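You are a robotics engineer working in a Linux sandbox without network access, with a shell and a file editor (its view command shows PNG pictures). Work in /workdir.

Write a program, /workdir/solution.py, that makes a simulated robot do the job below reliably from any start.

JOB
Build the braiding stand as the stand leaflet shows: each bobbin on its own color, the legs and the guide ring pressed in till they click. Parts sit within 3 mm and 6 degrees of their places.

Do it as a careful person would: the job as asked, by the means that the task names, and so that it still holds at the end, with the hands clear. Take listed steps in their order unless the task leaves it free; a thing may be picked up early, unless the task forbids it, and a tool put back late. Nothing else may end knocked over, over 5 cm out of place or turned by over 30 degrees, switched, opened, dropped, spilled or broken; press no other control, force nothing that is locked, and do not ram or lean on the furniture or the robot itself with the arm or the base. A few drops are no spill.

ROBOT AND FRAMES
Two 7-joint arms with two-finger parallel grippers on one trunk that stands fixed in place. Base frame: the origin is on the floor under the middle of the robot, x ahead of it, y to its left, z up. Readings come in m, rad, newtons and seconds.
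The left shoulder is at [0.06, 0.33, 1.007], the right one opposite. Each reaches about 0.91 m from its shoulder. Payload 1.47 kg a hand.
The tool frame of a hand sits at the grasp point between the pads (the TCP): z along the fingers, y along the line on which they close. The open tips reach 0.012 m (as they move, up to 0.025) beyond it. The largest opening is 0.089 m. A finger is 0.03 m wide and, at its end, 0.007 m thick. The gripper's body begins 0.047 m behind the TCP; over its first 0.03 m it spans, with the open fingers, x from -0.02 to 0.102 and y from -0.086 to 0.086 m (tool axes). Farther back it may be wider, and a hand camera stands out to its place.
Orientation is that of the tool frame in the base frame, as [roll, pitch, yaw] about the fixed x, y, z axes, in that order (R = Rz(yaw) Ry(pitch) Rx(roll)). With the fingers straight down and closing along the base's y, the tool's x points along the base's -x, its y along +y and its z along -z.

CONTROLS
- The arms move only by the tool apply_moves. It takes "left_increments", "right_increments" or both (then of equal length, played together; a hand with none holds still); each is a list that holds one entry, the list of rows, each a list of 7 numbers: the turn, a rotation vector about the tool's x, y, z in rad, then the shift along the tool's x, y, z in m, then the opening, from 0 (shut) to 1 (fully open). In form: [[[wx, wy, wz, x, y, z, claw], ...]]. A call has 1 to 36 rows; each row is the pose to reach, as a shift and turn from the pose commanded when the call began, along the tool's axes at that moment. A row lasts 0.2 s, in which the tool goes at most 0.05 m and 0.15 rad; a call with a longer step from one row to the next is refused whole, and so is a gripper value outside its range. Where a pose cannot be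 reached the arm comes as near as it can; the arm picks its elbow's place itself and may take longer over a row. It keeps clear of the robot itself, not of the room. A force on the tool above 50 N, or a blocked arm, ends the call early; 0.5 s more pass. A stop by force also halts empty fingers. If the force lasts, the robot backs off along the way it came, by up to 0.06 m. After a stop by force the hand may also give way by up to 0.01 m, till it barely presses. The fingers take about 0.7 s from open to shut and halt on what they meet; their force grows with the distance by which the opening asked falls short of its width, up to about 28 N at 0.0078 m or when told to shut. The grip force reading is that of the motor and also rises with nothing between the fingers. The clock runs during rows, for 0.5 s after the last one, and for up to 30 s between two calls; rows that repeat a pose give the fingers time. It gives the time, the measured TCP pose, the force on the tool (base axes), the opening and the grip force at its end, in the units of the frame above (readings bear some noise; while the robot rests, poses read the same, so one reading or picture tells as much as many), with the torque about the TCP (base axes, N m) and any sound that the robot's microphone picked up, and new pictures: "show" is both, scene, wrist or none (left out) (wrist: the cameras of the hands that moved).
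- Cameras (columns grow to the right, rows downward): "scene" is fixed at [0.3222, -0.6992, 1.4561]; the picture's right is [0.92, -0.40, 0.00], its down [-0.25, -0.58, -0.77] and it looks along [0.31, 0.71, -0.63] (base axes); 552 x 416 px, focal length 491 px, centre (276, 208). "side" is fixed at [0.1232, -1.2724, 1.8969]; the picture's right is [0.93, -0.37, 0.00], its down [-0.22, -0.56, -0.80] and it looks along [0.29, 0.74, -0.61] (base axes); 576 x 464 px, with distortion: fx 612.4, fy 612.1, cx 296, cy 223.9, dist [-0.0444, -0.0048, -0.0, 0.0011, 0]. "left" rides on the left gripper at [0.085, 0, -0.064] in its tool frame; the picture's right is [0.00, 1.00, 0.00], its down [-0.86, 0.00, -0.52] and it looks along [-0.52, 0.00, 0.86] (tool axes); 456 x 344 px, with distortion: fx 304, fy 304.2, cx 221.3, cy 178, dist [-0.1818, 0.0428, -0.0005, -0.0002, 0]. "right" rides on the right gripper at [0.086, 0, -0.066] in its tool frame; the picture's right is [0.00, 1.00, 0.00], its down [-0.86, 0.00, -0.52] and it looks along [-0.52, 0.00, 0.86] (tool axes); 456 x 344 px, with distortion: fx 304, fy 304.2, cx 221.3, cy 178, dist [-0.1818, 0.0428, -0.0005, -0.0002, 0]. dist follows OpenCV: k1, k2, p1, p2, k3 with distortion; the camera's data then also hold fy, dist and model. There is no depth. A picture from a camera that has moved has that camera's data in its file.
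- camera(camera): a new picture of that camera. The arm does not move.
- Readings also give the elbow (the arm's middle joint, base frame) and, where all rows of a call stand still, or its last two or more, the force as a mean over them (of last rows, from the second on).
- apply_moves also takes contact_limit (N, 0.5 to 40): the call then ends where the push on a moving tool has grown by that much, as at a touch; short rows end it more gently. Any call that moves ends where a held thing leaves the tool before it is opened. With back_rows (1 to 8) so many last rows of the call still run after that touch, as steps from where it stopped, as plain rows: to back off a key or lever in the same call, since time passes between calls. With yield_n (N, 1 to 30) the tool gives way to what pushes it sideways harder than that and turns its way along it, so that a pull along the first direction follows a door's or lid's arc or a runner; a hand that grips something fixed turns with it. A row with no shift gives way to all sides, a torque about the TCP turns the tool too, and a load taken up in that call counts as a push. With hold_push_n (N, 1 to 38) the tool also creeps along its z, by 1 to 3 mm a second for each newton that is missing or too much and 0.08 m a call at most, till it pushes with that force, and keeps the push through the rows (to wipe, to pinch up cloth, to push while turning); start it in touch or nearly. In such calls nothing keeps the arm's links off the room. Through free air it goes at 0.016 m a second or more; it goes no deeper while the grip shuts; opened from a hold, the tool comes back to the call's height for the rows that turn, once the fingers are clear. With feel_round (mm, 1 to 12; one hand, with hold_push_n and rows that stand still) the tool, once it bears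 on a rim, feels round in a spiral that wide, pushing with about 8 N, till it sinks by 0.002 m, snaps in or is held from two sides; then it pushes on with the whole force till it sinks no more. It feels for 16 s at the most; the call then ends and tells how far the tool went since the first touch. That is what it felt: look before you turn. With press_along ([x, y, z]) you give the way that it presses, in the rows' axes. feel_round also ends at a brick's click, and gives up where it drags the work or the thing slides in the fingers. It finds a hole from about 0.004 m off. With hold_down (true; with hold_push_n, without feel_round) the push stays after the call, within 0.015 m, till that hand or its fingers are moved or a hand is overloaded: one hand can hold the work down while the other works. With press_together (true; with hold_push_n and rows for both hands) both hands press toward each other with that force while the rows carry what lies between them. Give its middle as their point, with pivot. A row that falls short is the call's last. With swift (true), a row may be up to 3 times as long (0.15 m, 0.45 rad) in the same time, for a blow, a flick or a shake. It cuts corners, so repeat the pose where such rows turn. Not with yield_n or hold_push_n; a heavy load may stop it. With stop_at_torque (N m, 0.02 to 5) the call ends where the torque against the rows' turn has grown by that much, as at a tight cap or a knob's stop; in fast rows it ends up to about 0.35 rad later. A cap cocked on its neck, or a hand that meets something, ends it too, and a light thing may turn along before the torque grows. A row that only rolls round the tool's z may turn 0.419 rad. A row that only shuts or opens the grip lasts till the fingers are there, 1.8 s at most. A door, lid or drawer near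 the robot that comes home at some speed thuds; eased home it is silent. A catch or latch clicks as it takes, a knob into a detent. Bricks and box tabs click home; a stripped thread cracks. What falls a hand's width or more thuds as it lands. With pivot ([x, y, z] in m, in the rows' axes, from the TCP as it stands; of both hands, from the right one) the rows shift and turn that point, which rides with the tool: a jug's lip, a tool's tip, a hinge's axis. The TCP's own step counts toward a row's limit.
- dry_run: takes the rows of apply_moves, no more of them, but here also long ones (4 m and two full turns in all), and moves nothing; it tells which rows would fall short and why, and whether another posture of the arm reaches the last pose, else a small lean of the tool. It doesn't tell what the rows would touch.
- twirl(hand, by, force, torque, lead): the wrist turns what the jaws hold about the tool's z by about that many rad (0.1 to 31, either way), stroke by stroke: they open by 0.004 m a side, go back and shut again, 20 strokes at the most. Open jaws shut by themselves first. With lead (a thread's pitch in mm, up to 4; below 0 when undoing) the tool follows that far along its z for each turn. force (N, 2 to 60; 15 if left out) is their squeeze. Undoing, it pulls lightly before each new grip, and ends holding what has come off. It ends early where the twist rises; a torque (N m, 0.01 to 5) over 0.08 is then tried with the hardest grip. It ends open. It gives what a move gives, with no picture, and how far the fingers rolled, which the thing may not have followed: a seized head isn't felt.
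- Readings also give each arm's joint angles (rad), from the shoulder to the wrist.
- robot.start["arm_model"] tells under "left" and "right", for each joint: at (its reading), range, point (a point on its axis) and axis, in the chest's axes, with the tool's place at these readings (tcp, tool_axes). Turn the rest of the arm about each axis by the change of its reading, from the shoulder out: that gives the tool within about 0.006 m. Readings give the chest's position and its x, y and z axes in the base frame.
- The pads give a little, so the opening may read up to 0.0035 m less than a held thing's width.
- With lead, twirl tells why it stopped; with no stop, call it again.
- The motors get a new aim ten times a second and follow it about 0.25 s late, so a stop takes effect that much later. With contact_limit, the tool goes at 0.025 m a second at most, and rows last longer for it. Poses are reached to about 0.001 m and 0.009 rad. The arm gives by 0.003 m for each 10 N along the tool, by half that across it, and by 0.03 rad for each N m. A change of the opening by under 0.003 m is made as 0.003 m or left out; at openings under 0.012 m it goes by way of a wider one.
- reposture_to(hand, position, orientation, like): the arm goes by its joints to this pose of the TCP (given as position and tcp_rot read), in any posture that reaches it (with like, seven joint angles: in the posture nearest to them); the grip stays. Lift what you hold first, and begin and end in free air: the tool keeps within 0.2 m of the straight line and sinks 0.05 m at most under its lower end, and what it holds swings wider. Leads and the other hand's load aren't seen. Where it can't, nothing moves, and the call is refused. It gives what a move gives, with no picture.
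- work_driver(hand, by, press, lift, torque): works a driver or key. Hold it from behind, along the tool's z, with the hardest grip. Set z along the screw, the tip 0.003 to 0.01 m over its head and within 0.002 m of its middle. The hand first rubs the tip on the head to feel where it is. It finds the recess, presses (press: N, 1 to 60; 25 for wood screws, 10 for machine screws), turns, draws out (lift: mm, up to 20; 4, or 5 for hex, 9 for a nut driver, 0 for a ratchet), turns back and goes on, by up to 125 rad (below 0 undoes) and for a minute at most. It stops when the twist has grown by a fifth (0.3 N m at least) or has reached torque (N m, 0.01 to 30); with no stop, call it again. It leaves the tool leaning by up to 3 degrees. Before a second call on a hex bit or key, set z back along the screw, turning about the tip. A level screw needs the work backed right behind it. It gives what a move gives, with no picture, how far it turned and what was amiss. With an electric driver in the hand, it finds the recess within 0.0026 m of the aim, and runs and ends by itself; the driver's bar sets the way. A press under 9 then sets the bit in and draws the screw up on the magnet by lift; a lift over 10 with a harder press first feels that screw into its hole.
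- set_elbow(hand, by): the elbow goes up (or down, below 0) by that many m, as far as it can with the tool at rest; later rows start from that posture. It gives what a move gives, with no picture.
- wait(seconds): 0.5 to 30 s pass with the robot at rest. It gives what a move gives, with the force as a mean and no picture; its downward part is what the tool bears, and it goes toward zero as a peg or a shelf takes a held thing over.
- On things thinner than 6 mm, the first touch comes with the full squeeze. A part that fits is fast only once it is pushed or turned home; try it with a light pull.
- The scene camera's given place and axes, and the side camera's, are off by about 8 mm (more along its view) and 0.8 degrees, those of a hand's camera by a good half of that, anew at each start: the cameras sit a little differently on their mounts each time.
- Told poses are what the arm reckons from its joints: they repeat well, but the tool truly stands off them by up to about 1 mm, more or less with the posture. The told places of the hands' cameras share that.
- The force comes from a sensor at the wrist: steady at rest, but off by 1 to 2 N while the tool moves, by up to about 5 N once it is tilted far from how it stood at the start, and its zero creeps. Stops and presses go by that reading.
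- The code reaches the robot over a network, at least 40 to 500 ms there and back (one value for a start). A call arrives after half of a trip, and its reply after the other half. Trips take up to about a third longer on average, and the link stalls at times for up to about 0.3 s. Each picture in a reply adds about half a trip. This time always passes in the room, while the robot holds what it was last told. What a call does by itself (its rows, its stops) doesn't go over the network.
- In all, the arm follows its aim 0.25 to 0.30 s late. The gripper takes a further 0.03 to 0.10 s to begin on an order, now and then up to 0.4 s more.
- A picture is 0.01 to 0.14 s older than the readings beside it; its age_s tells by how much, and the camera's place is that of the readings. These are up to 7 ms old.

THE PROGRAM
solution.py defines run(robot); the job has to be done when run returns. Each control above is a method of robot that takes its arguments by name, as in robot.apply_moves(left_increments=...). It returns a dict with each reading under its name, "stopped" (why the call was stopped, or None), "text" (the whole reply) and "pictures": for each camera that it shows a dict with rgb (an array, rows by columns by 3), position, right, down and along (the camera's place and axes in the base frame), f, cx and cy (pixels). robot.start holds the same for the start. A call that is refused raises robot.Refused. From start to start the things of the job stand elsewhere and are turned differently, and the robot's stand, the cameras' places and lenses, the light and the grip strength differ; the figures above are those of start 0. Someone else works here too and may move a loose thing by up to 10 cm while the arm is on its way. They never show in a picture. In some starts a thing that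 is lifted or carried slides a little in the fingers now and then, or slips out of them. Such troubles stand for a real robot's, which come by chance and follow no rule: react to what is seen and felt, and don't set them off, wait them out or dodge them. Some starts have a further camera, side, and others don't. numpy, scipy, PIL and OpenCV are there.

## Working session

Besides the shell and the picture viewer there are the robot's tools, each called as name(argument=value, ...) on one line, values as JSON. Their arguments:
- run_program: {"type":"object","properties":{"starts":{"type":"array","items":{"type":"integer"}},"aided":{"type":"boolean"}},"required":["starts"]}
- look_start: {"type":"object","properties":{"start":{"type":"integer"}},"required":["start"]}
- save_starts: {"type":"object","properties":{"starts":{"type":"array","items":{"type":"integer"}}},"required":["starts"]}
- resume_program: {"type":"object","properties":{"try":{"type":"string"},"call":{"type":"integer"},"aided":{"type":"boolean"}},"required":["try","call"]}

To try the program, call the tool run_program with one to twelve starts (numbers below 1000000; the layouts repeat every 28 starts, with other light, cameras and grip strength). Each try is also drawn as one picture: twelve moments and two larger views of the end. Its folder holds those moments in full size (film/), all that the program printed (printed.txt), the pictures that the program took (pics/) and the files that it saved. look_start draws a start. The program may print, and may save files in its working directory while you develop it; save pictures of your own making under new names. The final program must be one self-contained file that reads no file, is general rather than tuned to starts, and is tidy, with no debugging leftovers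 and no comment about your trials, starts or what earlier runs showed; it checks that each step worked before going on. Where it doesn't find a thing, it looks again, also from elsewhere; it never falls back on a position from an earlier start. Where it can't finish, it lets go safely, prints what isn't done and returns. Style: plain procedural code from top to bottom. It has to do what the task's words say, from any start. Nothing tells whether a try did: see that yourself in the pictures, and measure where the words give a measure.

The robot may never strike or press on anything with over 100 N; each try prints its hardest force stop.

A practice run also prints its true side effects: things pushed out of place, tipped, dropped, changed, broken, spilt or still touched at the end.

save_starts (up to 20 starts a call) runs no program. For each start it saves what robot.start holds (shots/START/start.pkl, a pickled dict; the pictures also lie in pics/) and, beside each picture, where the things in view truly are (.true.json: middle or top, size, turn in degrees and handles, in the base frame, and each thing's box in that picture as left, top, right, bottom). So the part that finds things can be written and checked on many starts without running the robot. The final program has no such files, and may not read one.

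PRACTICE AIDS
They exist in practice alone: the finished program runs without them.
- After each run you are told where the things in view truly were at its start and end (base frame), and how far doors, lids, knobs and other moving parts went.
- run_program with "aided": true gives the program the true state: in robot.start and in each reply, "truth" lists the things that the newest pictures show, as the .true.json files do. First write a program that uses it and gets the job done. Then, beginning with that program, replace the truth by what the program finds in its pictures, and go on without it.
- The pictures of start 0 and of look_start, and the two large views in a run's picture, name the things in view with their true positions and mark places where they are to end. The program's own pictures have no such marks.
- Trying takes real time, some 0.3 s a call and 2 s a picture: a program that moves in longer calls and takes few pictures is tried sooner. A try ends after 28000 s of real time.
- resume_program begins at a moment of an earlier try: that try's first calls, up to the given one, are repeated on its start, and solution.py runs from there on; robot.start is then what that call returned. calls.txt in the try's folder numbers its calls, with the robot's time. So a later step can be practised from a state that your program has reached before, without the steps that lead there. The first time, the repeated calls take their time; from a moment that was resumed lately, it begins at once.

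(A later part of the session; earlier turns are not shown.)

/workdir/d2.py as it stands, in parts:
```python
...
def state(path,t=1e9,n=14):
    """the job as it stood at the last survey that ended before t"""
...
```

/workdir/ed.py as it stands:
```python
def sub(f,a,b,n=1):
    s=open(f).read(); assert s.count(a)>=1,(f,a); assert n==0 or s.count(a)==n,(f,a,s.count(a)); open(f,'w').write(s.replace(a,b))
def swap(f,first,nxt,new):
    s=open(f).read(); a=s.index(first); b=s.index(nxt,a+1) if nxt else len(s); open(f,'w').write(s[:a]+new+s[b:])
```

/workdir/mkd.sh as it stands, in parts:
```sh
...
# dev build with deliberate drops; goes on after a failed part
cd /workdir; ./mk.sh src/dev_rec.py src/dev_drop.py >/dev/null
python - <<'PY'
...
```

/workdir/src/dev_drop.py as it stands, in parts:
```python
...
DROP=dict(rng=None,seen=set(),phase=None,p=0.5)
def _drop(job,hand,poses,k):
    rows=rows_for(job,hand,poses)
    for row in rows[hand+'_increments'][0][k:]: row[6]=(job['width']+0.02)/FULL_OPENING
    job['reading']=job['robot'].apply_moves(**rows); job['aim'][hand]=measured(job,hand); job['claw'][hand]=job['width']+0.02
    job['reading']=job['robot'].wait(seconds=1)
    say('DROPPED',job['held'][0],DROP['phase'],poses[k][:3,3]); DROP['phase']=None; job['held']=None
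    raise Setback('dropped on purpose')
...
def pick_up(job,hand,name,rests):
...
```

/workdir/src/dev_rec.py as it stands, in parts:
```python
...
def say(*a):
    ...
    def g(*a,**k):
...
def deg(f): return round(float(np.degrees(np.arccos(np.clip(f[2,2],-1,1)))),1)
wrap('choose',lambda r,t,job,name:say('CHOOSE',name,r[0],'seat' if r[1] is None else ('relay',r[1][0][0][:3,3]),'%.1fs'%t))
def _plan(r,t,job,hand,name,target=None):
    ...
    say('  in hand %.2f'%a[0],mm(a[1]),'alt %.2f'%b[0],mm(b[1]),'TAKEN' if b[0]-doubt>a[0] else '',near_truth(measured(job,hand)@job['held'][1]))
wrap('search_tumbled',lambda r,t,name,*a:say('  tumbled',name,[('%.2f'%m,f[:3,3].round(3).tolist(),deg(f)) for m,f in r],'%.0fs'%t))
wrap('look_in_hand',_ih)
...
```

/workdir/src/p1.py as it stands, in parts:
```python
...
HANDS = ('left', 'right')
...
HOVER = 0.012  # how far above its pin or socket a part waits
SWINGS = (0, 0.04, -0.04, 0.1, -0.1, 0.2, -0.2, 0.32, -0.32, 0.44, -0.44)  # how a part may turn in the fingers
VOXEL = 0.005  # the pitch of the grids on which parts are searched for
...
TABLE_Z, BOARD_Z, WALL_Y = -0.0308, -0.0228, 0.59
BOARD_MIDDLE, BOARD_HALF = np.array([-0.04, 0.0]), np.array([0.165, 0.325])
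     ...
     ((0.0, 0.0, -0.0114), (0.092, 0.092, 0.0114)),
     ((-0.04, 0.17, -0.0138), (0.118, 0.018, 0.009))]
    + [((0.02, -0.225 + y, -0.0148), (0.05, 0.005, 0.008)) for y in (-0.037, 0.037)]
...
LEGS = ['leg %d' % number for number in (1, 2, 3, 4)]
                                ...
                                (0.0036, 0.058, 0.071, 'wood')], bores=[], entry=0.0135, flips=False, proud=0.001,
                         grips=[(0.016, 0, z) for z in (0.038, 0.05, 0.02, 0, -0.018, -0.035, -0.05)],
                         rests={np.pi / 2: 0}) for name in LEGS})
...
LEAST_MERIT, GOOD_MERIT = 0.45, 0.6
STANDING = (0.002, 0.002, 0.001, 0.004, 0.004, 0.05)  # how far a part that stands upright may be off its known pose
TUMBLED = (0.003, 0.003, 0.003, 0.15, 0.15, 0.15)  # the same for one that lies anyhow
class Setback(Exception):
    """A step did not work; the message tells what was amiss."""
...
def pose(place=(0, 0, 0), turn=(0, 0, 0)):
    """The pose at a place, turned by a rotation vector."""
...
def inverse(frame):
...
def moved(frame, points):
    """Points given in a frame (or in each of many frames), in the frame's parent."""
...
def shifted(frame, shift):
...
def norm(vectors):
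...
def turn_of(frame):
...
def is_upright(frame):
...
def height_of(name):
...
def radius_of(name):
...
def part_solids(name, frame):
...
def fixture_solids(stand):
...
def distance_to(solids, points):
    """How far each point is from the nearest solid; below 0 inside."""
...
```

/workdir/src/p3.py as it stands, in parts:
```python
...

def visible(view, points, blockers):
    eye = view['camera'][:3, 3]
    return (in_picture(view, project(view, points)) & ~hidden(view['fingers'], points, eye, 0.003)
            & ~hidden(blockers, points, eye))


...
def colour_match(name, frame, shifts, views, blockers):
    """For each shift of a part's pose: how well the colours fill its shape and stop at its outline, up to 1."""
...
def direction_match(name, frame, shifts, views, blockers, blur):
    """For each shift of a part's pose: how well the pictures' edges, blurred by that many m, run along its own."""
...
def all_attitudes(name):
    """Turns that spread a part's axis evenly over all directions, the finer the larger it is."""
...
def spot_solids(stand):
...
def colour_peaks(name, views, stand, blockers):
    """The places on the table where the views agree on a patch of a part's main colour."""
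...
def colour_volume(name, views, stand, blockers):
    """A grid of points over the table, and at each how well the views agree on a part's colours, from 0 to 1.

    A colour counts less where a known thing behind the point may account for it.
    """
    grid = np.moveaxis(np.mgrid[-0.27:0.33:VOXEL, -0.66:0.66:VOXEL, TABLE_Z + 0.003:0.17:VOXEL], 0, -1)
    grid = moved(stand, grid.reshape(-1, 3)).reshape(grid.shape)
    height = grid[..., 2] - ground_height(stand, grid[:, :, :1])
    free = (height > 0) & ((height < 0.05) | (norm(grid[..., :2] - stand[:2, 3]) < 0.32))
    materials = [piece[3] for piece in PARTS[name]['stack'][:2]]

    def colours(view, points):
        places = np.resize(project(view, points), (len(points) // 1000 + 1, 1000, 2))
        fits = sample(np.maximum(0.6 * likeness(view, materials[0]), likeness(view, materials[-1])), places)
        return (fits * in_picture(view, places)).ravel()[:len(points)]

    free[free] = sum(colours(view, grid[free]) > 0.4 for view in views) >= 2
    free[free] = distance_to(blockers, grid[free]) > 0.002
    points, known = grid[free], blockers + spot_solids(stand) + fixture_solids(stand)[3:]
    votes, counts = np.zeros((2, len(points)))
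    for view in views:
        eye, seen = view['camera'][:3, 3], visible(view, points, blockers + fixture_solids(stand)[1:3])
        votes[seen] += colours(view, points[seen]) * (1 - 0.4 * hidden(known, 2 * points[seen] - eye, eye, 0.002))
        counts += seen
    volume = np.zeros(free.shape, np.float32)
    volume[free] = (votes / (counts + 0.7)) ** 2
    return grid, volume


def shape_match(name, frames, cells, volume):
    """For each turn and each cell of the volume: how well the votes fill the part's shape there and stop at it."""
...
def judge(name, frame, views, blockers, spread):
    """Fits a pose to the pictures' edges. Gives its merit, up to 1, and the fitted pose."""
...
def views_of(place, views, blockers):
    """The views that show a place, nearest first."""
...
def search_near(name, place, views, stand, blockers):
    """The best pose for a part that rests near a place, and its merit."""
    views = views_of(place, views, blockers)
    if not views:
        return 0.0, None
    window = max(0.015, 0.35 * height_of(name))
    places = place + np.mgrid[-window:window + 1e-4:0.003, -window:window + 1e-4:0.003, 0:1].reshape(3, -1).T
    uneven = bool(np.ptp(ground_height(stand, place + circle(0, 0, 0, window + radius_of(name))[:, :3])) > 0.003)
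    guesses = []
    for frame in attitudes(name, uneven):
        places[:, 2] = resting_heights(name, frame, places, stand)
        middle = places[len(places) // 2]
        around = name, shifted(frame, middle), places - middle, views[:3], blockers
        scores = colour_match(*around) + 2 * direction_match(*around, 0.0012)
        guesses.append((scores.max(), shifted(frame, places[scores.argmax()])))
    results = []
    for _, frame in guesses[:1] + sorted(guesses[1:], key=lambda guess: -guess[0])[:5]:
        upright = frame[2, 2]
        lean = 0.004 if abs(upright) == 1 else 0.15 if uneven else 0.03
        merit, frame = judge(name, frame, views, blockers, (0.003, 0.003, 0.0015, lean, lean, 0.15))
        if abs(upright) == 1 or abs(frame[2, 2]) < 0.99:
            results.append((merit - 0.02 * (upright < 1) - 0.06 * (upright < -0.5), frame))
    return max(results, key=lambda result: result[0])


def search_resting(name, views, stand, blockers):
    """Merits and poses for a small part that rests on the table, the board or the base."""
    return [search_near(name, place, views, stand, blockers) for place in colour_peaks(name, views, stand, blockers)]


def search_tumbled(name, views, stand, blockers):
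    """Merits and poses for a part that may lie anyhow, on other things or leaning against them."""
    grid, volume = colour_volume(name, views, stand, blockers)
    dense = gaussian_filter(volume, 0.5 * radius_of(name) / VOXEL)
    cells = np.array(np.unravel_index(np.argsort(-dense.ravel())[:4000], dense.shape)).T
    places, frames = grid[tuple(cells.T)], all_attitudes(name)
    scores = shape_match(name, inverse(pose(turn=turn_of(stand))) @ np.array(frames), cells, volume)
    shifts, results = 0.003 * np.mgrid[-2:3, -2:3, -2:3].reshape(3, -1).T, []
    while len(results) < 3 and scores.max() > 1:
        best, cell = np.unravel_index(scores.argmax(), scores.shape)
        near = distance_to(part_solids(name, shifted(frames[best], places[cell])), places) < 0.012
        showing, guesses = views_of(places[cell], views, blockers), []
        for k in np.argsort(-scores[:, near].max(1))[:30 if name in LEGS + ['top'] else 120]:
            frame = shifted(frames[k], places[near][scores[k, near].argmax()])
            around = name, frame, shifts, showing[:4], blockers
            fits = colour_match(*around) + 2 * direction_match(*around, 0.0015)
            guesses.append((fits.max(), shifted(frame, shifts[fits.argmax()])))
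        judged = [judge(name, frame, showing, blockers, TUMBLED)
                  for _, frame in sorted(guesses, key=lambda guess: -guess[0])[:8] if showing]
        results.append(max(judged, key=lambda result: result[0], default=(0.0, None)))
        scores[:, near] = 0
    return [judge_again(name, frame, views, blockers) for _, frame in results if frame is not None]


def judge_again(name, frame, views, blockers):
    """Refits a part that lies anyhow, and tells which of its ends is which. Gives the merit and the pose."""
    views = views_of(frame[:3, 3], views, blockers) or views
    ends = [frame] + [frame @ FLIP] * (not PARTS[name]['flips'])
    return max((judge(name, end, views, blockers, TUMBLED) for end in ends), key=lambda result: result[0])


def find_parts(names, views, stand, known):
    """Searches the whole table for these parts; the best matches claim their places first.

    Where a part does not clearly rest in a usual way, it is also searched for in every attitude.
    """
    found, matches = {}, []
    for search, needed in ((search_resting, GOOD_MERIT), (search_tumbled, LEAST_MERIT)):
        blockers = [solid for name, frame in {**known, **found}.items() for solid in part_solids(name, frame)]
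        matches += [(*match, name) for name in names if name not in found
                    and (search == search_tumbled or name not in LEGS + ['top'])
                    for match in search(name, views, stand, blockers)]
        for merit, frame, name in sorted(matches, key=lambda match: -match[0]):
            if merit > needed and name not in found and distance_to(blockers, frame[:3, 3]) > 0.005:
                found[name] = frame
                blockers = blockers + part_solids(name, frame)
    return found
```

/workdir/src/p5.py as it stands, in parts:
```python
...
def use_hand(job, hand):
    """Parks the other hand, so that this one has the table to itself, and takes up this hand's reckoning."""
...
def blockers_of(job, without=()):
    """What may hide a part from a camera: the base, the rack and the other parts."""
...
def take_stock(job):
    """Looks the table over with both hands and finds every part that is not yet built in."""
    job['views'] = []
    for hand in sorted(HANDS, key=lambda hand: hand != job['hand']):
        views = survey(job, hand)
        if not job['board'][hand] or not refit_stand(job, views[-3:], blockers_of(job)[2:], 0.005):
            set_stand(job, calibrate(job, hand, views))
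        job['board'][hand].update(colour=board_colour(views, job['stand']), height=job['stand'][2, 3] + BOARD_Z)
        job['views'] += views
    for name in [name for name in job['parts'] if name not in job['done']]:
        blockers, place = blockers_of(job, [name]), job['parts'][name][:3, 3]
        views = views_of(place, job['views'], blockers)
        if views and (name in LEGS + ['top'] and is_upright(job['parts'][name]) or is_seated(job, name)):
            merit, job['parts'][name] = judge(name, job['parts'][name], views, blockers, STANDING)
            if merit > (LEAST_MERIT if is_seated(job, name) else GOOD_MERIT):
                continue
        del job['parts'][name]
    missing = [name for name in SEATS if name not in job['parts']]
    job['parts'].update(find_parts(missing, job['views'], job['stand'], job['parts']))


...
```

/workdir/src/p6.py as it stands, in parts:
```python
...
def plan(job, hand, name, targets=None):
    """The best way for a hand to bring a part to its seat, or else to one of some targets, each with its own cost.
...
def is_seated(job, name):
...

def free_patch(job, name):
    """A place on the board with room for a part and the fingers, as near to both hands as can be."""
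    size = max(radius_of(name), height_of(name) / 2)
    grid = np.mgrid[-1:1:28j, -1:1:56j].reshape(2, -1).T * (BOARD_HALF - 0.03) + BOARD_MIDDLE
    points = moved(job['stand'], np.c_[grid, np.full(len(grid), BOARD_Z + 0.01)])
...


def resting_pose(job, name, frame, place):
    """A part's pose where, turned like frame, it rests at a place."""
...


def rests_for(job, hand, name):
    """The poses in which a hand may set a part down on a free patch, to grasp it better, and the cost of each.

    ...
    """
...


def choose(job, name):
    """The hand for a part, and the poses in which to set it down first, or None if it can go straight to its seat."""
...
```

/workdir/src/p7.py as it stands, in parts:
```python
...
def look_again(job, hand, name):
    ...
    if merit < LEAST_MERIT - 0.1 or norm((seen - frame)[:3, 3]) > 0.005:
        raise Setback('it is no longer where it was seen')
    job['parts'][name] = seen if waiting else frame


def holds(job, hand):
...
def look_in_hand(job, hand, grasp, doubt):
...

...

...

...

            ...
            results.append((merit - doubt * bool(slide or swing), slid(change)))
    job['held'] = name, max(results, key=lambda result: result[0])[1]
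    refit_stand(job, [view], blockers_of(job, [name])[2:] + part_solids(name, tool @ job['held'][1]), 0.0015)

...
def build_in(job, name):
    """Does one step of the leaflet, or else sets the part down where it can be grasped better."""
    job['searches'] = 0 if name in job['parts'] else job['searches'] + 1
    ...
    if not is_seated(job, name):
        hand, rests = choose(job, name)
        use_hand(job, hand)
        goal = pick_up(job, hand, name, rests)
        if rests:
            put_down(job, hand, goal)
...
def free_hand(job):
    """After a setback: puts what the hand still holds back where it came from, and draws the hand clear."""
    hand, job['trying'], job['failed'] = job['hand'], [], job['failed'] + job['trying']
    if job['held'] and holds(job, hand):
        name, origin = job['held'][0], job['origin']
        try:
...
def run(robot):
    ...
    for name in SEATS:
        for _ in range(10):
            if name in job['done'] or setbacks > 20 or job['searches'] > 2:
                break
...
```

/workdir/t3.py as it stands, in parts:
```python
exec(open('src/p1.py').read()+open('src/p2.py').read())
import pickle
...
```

View /workdir/v/a.png

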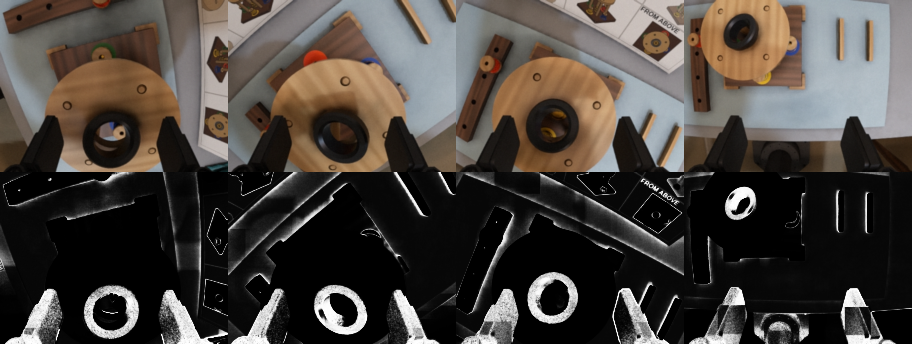

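```bash
cd /workdir && cat > e1.py <<'EOF'
from ed import *
sub('src/p1.py',"(0.118, 0.018, 0.009)","(0.121, 0.0185, 0.009)")
sub('src/p1.py',"for z in (0.038, 0.05, 0.02, 0, -0.018, -0.035, -0.05)]","for z in (0.038, 0.056, 0.019, 0, -0.019, -0.038, -0.056)]")
sub('src/p3.py',"""    free = (height > 0) & ((height < 0.05) | (norm(grid[..., :2] - stand[:2, 3]) < 0.32))
""","""    free = (height > 0) & ((height < 0.05) | (norm(grid[..., :2] - stand[:2, 3]) < 0.3))
    free &= grid[..., 0] - stand[0, 3] < 0.23 + 0.57 * height  # before the leaflet
""")
sub('src/p3.py',"""    points, known = grid[free], blockers + spot_solids(stand) + fixture_solids(stand)[3:]
""","""    points, known = grid[free], [] if name == 'ring' else blockers + spot_solids(stand) + fixture_solids(stand)[3:]
""")
swap('src/p3.py',"def search_resting(","def judge_again(",'''def search_tumbled(name, views, stand, blockers):
    """The best merit and pose for a part that may lie anyhow, on other things or leaning against them."""
    grid, volume = colour_volume(name, views, stand, blockers)
    dense = gaussian_filter(volume, 0.5 * radius_of(name) / VOXEL)
    cells = np.array(np.unravel_index(np.argsort(-dense.ravel())[:6000], dense.shape)).T
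    places, frames = grid[tuple(cells.T)], all_attitudes(name)
    scores = shape_match(name, inverse(pose(turn=turn_of(stand))) @ np.array(frames), cells, volume)
    shifts, results = 0.003 * np.mgrid[-2:3, -2:3, -2:3].reshape(3, -1).T, [(0.0, None)]
    for _ in range(6):
        if scores.max() < 1 or max(merit for merit, _ in results) > GOOD_MERIT:
            break
        best, cell = np.unravel_index(scores.argmax(), scores.shape)
        near = distance_to(part_solids(name, shifted(frames[best], places[cell])), places) < 0.012
        showing, guesses = views_of(places[cell], views, blockers) or views, []
        for k in np.argsort(-scores[:, near].max(1))[:30 if name in LEGS + ['top'] else 120]:
            frame = shifted(frames[k], places[near][scores[k, near].argmax()])
            around = name, frame, shifts, showing[:4], blockers
            fits = colour_match(*around) + 2 * direction_match(*around, 0.0015)
            guesses.append((fits.max(), shifted(frame, shifts[fits.argmax()])))
        guesses.sort(key=lambda guess: -guess[0])
        _, frame = best_of(judge(name, frame, showing, blockers, TUMBLED) for _, frame in guesses[:8])
        results.append(judge_again(name, frame, views, blockers))
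        scores[:, near] = 0
    return best_of(results)


''')
sub('src/p3.py',"return max((judge(name, end, views, blockers, TUMBLED) for end in ends), key=lambda result: result[0])","return best_of(judge(name, end, views, blockers, TUMBLED) for end in ends)")
sub('src/p3.py',"    return max(results, key=lambda result: result[0])\n","    return best_of(results)\n")
sub('src/p7.py',"max(results, key=lambda result: result[0])[1]","best_of(results)[1]")
sub('src/p3.py',"def visible(",'''def best_of(results):
    """The result whose first entry, its merit, is highest."""
    return max(results, key=lambda result: result[0])


def visible(''')
swap('src/p3.py',"def find_parts(",None,'''def find_parts(names, views, stand, known):
    """Searches the whole table for these parts; the best matches claim their places first.

    Where a part does not clearly rest in a usual way, it is also searched for in every attitude.
    """
    found = {}

    def blockers():
        return [solid for name, frame in {**known, **found}.items() for solid in part_solids(name, frame)]

    def claim(matches, needed):
        for merit, frame, name in sorted(matches, key=lambda match: -match[0]):
            if merit > needed and name not in found and distance_to(blockers(), frame[:3, 3]) > 0.002:
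                found[name] = frame

    resting = [(*search_near(name, place, views, stand, blockers()), name) for name in names
               if name not in LEGS + ['top'] for place in colour_peaks(name, views, stand, blockers())]
    claim(resting, GOOD_MERIT)
    for name in [name for name in names if name not in found]:
        tumbled = *search_tumbled(name, views, stand, blockers()), name
        claim([tumbled] + [(merit + 0.04, frame, name) for merit, frame, other in resting if other == name], LEAST_MERIT)
    return found


''')
swap('src/p5.py',"    for name in [name for name in job['parts'] if name not in job['done']]:","    missing = [",'''    for name in [name for name in job['parts'] if name not in job['done']]:
        frame, blockers, merit = job['parts'][name], blockers_of(job, [name]), 0.0
        views = views_of(frame[:3, 3], job['views'], blockers)
        if views and (is_seated(job, name) or name in LEGS + ['top'] and is_upright(frame)):
            merit, job['parts'][name] = judge(name, frame, views, blockers, STANDING)
        elif views and name in LEGS:
            merit, job['parts'][name] = judge_again(name, frame, views, blockers)
        if merit < (LEAST_MERIT if is_seated(job, name) else GOOD_MERIT):
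            del job['parts'][name]
''')
swap('src/p6.py',"def free_patch(","def resting_pose(",'''def free_patch(job, name, wanted):
    """A place on the board with room for a part and the fingers, near both hands and off the wanted part."""
    size = max(radius_of(name), height_of(name) / 2)
    grid = np.mgrid[-1:1:28j, -1:1:56j].reshape(2, -1).T * (BOARD_HALF - max(0.03, 0.7 * size)) + BOARD_MIDDLE
    points = moved(job['stand'], np.c_[grid, np.full(len(grid), BOARD_Z + 0.01)])
    others = [solid for other, frame in job['parts'].items() if other != name for solid in part_solids(other, frame)]
    room = distance_to(fixture_solids(job['stand'])[1:] + others, points) - size
    far = np.max([norm(points - job['shoulder'][hand]) for hand in HANDS], 0)
    in_the_way = (norm(points - job['parts'][wanted][:3, 3]) < NEIGHBOURHOOD + 0.03) & (name != wanted)
    return points[np.argmin(far + np.exp(-room / 0.015) + 100 * in_the_way)]


''')
sub('src/p1.py',"SWINGS = ","NEIGHBOURHOOD = 0.13  # how far from a part others may stand in the hand's way\nSWINGS = ")
sub('src/p6.py',"def rests_for(job, hand, name):","def rests_for(job, hand, name, wanted):")
sub('src/p6.py',"free_patch(job, name)\n    away","free_patch(job, name, wanted)\n    away")
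swap('src/p6.py',"def choose(",None,'''def choose(job, wanted):
    """The next move toward building a part in: the part to take, the hand, and the rests to set it down on.

    The rests are None where the wanted part can go straight to its seat. Where it cannot be grasped at all,
    its nearest neighbour is cleared away.
    """
    away = {name: norm((frame - job['parts'][wanted])[:3, 3]) for name, frame in job['parts'].items()
            if name == wanted or name not in job['done'] + ['top']}
    options = [(plan(job, hand, wanted)[0], wanted, hand, None) for hand in HANDS]
    for name in sorted((name for name in away if away[name] < NEIGHBOURHOOD), key=away.get):
        if min(option[0] for option in options) > 5:
            for hand in HANDS:
                rests = rests_for(job, hand, name, wanted)
                options.append((plan(job, hand, name, rests)[0], name, hand, rests))
        cost, *choice = min(options, key=lambda option: option[0])
        if cost < np.inf:
            return choice
    raise Setback('no grasp was found')


''')
sub('src/p7.py',"""        hand, rests = choose(job, name)
        use_hand(job, hand)
        goal = pick_up(job, hand, name, rests)
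""","""        part, hand, rests = choose(job, name)
        use_hand(job, hand)
        goal = pick_up(job, hand, part, rests)
""")
sub('src/p7.py','"""Does one step of the leaflet, or else sets the part down where it can be grasped better."""','"""Does one step of the leaflet, or else moves the part or its neighbour so that it can be grasped better."""')
sub('src/p7.py',"""    hand, job['trying'], job['failed'] = job['hand'], [], job['failed'] + job['trying']
    if job['held'] and holds(job, hand):
""","""    hand, tried, job['trying'] = job['hand'], job['trying'], []
    if not job['held'] or holds(job, hand):  # a slip does not speak against the grasp
        job['failed'] += tried
    if job['held'] and holds(job, hand):
""")
sub('src/p7.py',"""        raise Setback('it is no longer where it was seen')
""","""        job['trying'] = []
        raise Setback('it is no longer where it was seen')
""")
sub('src/p7.py',"for _ in range(10):\n            if name in job['done']","for _ in range(14):\n            if name in job['done']")
sub('src/dev_rec.py',"say('CHOOSE',name,r[0],'seat' if r[1] is None else ('relay',r[1][0][0][:3,3]),","say('CHOOSE',name,r[1],'seat' if r[2] is None else ('relay',r[0],r[2][0][0][:3,3]),")
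sub('src/dev_rec.py',"for m,f in r],'%.0fs'%t))","for m,f in [r] if f is not None],'%.0fs'%t))")
sub('src/dev_drop.py',"say('DROPPED',job['held'][0],DROP['phase'],poses[k][:3,3]); DROP['phase']=None; job['held']=None","say('DROPPED',job['held'][0],DROP['phase'],poses[k][:3,3]); DROP['phase']=None; job['held']=None; job['trying']=[]")
sub('mkd.sh',"_ > 4","_ > 7")
EOF
python e1.py; ./mk.sh src/dev_rec.py; cat > t19.py <<'EOF'
# lost-part search + plan on recorded surveys
from dev import *
from d2 import *
C=[('022_start252',897,'leg 1'),('022_start259',403,'red bobbin'),('022_start261',601,'red bobbin'),('022_start261',1713,'ring'),('021_start242',270,'small weight'),('021_start244',535,'leg 2')]
deg=lambda f: round(float(np.degrees(np.arccos(np.clip(f[2,2],-1,1)))))
for r,t,n in C[int(sys.argv[1])::2]:
    job=state('runs/'+r,t); known={m:f for m,f in job['parts'].items() if m!=n}
    t0=time.time(); F=find_parts([n],job['views'],job['stand'],known); t1=time.time()
    if n not in F: print(r,'not found'); continue
    job['parts'][n]=F[n]; print(r,n,F[n][:3,3],deg(F[n]),'%.0fs'%(t1-t0))
    for k in range(6):
        try: m,h,rests=choose(job,n)
        except Setback as e: print('   ',e); break
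        c,w,f,tool,goal=plan(job,h,m,rests); g=inverse(tool)@f
        print('   ',r,m,h,'relay' if rests else 'seat','%.2f'%c,w,'tilts',180-deg(tool),180-deg(goal@inverse(g)),'goal',goal[:3,3],deg(goal),(g[:3,3]*1000).round())
        if not rests: break
        job['parts'][m]=goal
EOF
python t19.py 0 > o0.txt & python t19.py 1 > o1.txt; wait; cat o0.txt o1.txt
```

```text
1657 solution.py
022_start252 leg 1 [0.699 0.04  0.789] 81 18s
    no grasp was found
022_start261 red bobbin [0.709 0.121 0.784] 0 7s
    022_start261 green bobbin left relay 4.30 0.03 tilts 20 20 goal [ 0.516 -0.008  0.767] 0 [-7. -0. 22.]
    022_start261 red bobbin right seat 3.93 0.03 tilts 40 40 goal [ 0.757 -0.035  0.789] 0 [ 7.  0. 24.]
021_start242 small weight [ 0.686 -0.032  0.786] 91 33s
    021_start242 small weight right seat 4.31 0.028 tilts 61 30 goal [0.69  0.014 0.795] 0 [-7.  0. 24.]
022_start259 red bobbin [0.643 0.176 0.779] 91 7s
    022_start259 leg 2 left relay 6.21 0.016 tilts 50 40 goal [0.756 0.29  0.755] 90 [ 8.  0. 34.]
    022_start259 red bobbin left seat 3.03 0.03 tilts 51 40 goal [0.755 0.015 0.788] 0 [ 0.  0. 24.]
022_start261 not found
021_start244 leg 2 [ 0.671 -0.071  0.79 ] 84 18s
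    021_start244 leg 2 right relay 6.22 0.016 tilts 48 10 goal [ 0.534 -0.281  0.756] 90 [ 7.  0. 24.]
    021_start244 leg 2 right relay 3.38 0.016 tilts 0 0 goal [ 0.534 -0.281  0.756] 90 [-38.   0.  22.]
    021_start244 leg 2 right relay 3.38 0.016 tilts 0 0 goal [ 0.534 -0.281  0.756] 90 [-38.   0.  22.]
    021_start244 leg 2 right relay 3.38 0.016 tilts 0 0 goal [ 0.534 -0.281  0.756] 90 [-38.   0.  22.]
    021_start244 leg 2 right relay 3.38 0.016 tilts 0 0 goal [ 0.534 -0.281  0.756] 90 [-38.   0.  22.]
    021_start244 leg 2 right relay 3.38 0.016 tilts 0 0 goal [ 0.534 -0.281  0.756] 90 [-38.   0.  22.]
```

```bash
cd /workdir && wc -l src/*.py && cat mk.sh mkd.sh && cat src/p1.py
```

```text
   36 src/dev_collect.py
   31 src/dev_drop.py
   89 src/dev_rec.py
   16 src/dev_survey.py
  241 src/p1.py
  182 src/p2.py
  293 src/p3.py
  214 src/p4.py
  170 src/p5.py
  172 src/p6.py
  296 src/p7.py
   42 src/x_exp.py
   30 src/x_kin.py
 1812 total
#!/bin/bash
cd /workdir; cat src/p[1-8].py "$@" > solution.py; python -c "import solution" && wc -l solution.py
#!/bin/bash
# dev build with deliberate drops; goes on after a failed part
cd /workdir; ./mk.sh src/dev_rec.py src/dev_drop.py >/dev/null
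python - <<'PY'
from ed import *
sub('solution.py',"""            print('not done:', ', '.join(name for name in SEATS if name not in job['done']))
            break
""","""            print('not done:', name); say('GAVE UP', name); job['searches'] = 0; job['failed'] = []
            if name in LEGS + ['top']: break
""")
sub('solution.py',"setbacks > 20 or job['searches'] > 2","job['searches'] > 1 or _ > 7")
sub('solution.py',"                print('%s: %s' % (name, setback))\n","                if 'purpose' not in str(setback): print('%s: %s' % (name, str(setback)[:70]))\n")
PY
python -c "import solution" && wc -l solution.py
"""Builds the braiding stand in the leaflet's order: weights, bobbins, legs, top, guide ring.

Lengths are in m. A pose is a 4x4 matrix in the robot's base frame; a part's pose sits at its
middle with z along its axis. The stand's frame sits in the middle of the base's upper face,
with x toward the red spot and y toward the green one.
"""
import contextlib
import itertools

import cv2
import numpy as np
from scipy.ndimage import gaussian_filter, maximum_filter
from scipy.spatial.transform import Rotation
from scipy.special import expit

UP = np.array([0.0, 0.0, 1.0])
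FLIP = np.diag([1.0, -1.0, -1.0, 1.0])
HANDS = ('left', 'right')
FULL_OPENING = 0.089
REACH = 0.641  # from the shoulder to the middle of the wrist
UPPER_ARM, FOREARM, HAND = (0.0525, 0, 0.293), (-0.078, 0, 0.3425), (-0.076, 0, 0.247)  # with all joints at 0
ROOM = 0.014  # how much wider than a part the fingers open
STANDOFF = 0.06  # how far back from a grasp the hand waits and looks
HOVER = 0.012  # how far above its pin or socket a part waits
NEIGHBOURHOOD = 0.13  # how far from a part others may stand in the hand's way
SWINGS = (0, 0.04, -0.04, 0.1, -0.1, 0.2, -0.2, 0.32, -0.32, 0.44, -0.44)  # how a part may turn in the fingers
VOXEL = 0.005  # the pitch of the grids on which parts are searched for

# The kit, in the stand's frame.
SPOTS = {'red': (0.066, 0.0), 'green': (0.0, 0.066), 'yellow': (-0.066, 0.0), 'blue': (0.0, -0.066)}
SPOT_RADIUS = 0.0213
SOCKETS = [(0.036, -0.036), (0.036, 0.036), (-0.036, -0.036), (-0.036, 0.036)]
TABLE_Z, BOARD_Z, WALL_Y = -0.0308, -0.0228, 0.59
BOARD_MIDDLE, BOARD_HALF = np.array([-0.04, 0.0]), np.array([0.165, 0.325])
RACK_PLACES = [(x, 0.17, 0.052) for x in (-0.13, -0.07, -0.01, 0.05)]
TOP_PLACE = (0.02, -0.225, -0.0003)
FIXTURES = (  # boxes: middle and half sizes
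    [((-0.04, 0.0, -0.0268), (0.165, 0.325, 0.004)),
     ((0.0, 0.0, -0.0114), (0.092, 0.092, 0.0114)),
     ((-0.04, 0.17, -0.0138), (0.121, 0.0185, 0.009))]
    + [((0.02, -0.225 + y, -0.0148), (0.05, 0.005, 0.008)) for y in (-0.037, 0.037)]
    + [((x, y, -0.0168), (0.02, 0.02, 0.006)) for x in (-0.082, 0.082) for y in (-0.082, 0.082)])

# The parts.
#   stack  cylinders (radius, from, to, material)     bores  (x, y, radius), seen on both ends
#   entry  height above its seat where it engages     flips  whether either end may be up
#   grips  a width that the fingers close on and the point (y, z) that they pinch; the first serves to build it in
#   rests  the tilts at which it may be set down to be grasped anew, and what speaks against each
#   proud  how far above its seat it stays till it is pressed in
#   slack  how far short of that it may be let go, where the fingers have no room to go all the way
PARTS = {name: dict(stack=[(radius, -0.007, 0.007, 'brass')], bores=[(0, 0, 0.0036)], entry=entry, flips=True,
                    grips=[(2 * radius, 0, 0)], rests={0: 0, 0.45: 0.5, 0.85: 1.5, np.pi / 2: 4})
         for name, radius, entry in (('large weight', 0.020, 0.033), ('small weight', 0.014, 0.019))}
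BOBBINS = [colour + ' bobbin' for colour in SPOTS]
PARTS.update({name: dict(stack=[(0.015, -0.018, -0.013, 'wood'), (0.0137, -0.013, 0.013, name.split()[0]),
                                (0.015, 0.013, 0.018, 'wood')], bores=[(0, 0, 0.0036)], entry=0.022, flips=True,
                         grips=[(0.030, 0, 0)], rests={0: 0, 0.25: 0.3, 0.5: 1, np.pi / 2: 3}) for name in BOBBINS})
LEGS = ['leg %d' % number for number in (1, 2, 3, 4)]
PARTS.update({name: dict(stack=[(0.0046, -0.071, -0.058, 'wood'), (0.0079, -0.058, 0.058, 'wood'),
                                (0.0036, 0.058, 0.071, 'wood')], bores=[], entry=0.0135, flips=False, proud=0.001,
                         grips=[(0.016, 0, z) for z in (0.038, 0.056, 0.019, 0, -0.019, -0.038, -0.056)],
                         rests={np.pi / 2: 0}) for name in LEGS})
PARTS['top'] = dict(stack=[(0.070, -0.0065, 0.0065, 'wood')], entry=0.0125, flips=True,
                    bores=[(0, 0, 0.0217)] + [(x, y, 0.0043) for x, y in SOCKETS],
                    grips=[(0.054, 0.0433, 0)], rests={0: 0, 0.25: 1})
PARTS['ring'] = dict(stack=[(0.021, -0.0105, 0.0025, 'black'), (0.027, 0.0025, 0.0085, 'black'),
                            (0.025, 0.0085, 0.0105, 'gloss')], bores=[(0, 0, 0.0175)], funnel=(0.020, 0.0025),
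                     entry=0.014, flips=False, proud=0.001, slack=0.003,
                     grips=[(0.054, 0, 0.0065), (0.042, 0, -0.004)], rests={0: 0, 0.4: 0.5, 0.75: 1.5, 1.15: 4, 1.45: 5})

# The middle of each part in the finished stand, in the leaflet's order.
SEATS = {'large weight': (0, 0, 0.007), 'small weight': (0, 0, 0.021),
         **{name: (*spot, 0.018) for name, spot in zip(BOBBINS, SPOTS.values())},
         **{name: (*socket, 0.0572) for name, socket in zip(LEGS, SOCKETS)},
         'top': (0, 0, 0.122), 'ring': (0, 0, 0.128)}

# The materials' hues (from, to, in degrees) and their least chroma.
HUES = {'red': (-36, -5, 0.62), 'wood': (-62, -42, 0.3), 'brass': (-90, -59, 0.27), 'yellow': (-85, -59, 0.55),
        'green': (-160, -85, 0.25), 'blue': (55, 140, 0.2)}
LEAST_MERIT, GOOD_MERIT = 0.45, 0.6
STANDING = (0.002, 0.002, 0.001, 0.004, 0.004, 0.05)  # how far a part that stands upright may be off its known pose
TUMBLED = (0.003, 0.003, 0.003, 0.15, 0.15, 0.15)  # the same for one that lies anyhow


class Setback(Exception):
    """A step did not work; the message tells what was amiss."""


# ---------------------------------------------------------------- geometry

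def pose(place=(0, 0, 0), turn=(0, 0, 0)):
    """The pose at a place, turned by a rotation vector."""
    result = np.eye(4)
    result[:3, :3] = cv2.Rodrigues(np.array(turn, float))[0]
    result[:3, 3] = place
    return result


def inverse(frame):
    return np.linalg.inv(frame)


def moved(frame, points):
    """Points given in a frame (or in each of many frames), in the frame's parent."""
    return np.asarray(points, float) @ np.swapaxes(frame[..., :3, :3], -1, -2) + frame[..., None, :3, 3]


def shifted(frame, shift):
    result = frame.copy()
    result[..., :3, 3] += shift
    return result


def norm(vectors):
    return np.linalg.norm(vectors, axis=-1)


def unit(vectors):
    return vectors / (norm(vectors)[..., None] + 1e-12)


def turn_of(frame):
    return Rotation.from_matrix(frame[:3, :3]).as_rotvec()


def angle_between(a, b):
    return float(np.arccos(np.clip(a @ b, -1, 1)))


def wrapped(angle):
    return (angle + np.pi) % (2 * np.pi) - np.pi


def hand_pose(heading, tilt):
    """Fingers down, the camera toward a heading; a tilt above 0 swings the tips toward the camera's side."""
    return pose(turn=heading * UP) @ pose(turn=(0, -tilt, 0)) @ FLIP


def is_upright(frame):
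    return frame[2, 2] > 0.998


def height_of(name):
    stack = PARTS[name]['stack']
    return stack[-1][2] - stack[0][1]


def radius_of(name):
    return max(piece[0] for piece in PARTS[name]['stack'])


def box(frame, half):
    return inverse(frame), np.array(half, float), False


def cylinder(frame, radius, low, high):
    return inverse(frame @ pose((0, 0, (low + high) / 2))), np.array([radius, radius, (high - low) / 2]), True


def part_solids(name, frame):
    return [cylinder(frame, *piece[:3]) for piece in PARTS[name]['stack']]


def fixture_solids(stand):
    pins = [cylinder(stand @ pose((x, y, 0)), 0.0028, 0, 0.022) for x, y in SPOTS.values()]
    return [box(stand @ pose(middle), half) for middle, half in FIXTURES] + pins + [cylinder(stand, 0.0028, 0, 0.033)]


def distance_to(solids, points):
    """How far each point is from the nearest solid; below 0 inside."""
    points = np.asarray(points, np.float32)
    flat = points.reshape(-1, 3).T
    nearest = np.full(flat.shape[1], 1.0, np.float32)
    for to_local, half, is_round in solids:
        to_local, half = to_local.astype(np.float32), half.astype(np.float32)
        local = np.abs(to_local[:3, :3] @ flat + to_local[:3, 3:])
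        if is_round:
            over = np.stack([np.sqrt(local[0] ** 2 + local[1] ** 2) - half[0], local[2] - half[2]])
        else:
            over = local - half[:, None]
        outside = np.sqrt((np.maximum(over, 0) ** 2).sum(0))
        nearest = np.minimum(nearest, outside + np.minimum(over.max(0), 0))
    return nearest.reshape(points.shape[:-1])


def hidden(solids, points, eye, grown=0.0):
    """Whether a solid, grown by that much, stands between each point and the eye."""
    result = np.zeros(len(points), bool)
    for to_local, half, is_round in solids:
        start = moved(to_local, points)
        way = moved(to_local, [eye]) - start + 1e-12
        half = half + grown
        first, second = (-half - start) / way, (half - start) / way
        enter, leave = np.minimum(first, second).max(1), np.maximum(first, second).min(1)
        if is_round:
            a, b = (way[:, :2] ** 2).sum(1), (start[:, :2] * way[:, :2]).sum(1)
            root = np.sqrt(np.maximum(b * b - a * ((start[:, :2] ** 2).sum(1) - half[0] ** 2), 0))
            enter, leave = np.maximum(enter, (-b - root) / a), np.minimum(leave, (-b + root) / a)
        result |= (np.maximum(enter, 0) < np.minimum(leave, 1))
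    return result


def ground_height(stand, points):
    """The height of the table, board, base, rack or rail under each point."""
    local = moved(inverse(stand), points)[..., :2]
    height = np.full(local.shape[:-1], TABLE_Z)
    for middle, half in FIXTURES:
        over = (np.abs(local - middle[:2]) <= half[:2]).all(-1)
        height = np.where(over, np.maximum(height, middle[2] + half[2]), height)
    return height + stand[2, 3]


# ---------------------------------------------------------------- the hand's shape

def tip_reach(opening):
    """How far the fingertips stand beyond the tool point; they swing on links."""
    return np.sqrt(0.055 ** 2 - (opening / 2 - 0.009) ** 2) - 0.030


def finger_solids(tool, opening):
    tip, side = tip_reach(opening), opening / 2
    pieces = [((side + 0.004, tip - 0.02), (0.015, 0.004, 0.02)),
              ((side + 0.008, tip - 0.03), (0.008, 0.007, 0.022)),
              ((side + 0.014, tip - 0.056), (0.015, 0.016, 0.016))]
    return [box(tool @ pose((0, sign * y, z)), half) for sign in (-1, 1) for (y, z), half in pieces]


def hand_balls(opening):
    """Balls (x, y, z, radius) that cover the hand; all but those of the pads include a margin."""
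    tip, side = tip_reach(opening), opening / 2
    half = [(x, side + 0.004, tip - back, 0.004) for x in (-0.0115, 0, 0.0115) for back in (0.004, 0.013, 0.024, 0.035)]
    half += [(0, side + 0.008, tip - back, 0.008) for back in (0.017, 0.028)]
    half += [(x, side + 0.008, tip - 0.048, 0.011) for x in (-0.008, 0.008)]
    half += [(0, 0.042 + 0.37 * opening, tip - 0.072, 0.016), (0, 0.028, -0.066, 0.026),
             (-0.012, 0.042, -0.056, 0.013), (0.012, 0.042, -0.056, 0.013),
             (0, 0.022, -0.10, 0.036), (0, 0.012, -0.14, 0.044)]
    middle = [(0, 0, -0.066, 0.026), (0, 0, -0.18, 0.052), (0, 0, -0.24, 0.052),
              (0.091, 0, -0.077, 0.028), (0.055, 0, -0.105, 0.016), (-0.044, 0, -0.098, 0.031)]
    return np.array(half + [(x, -y, z, radius) for x, y, z, radius in half] + middle)
```

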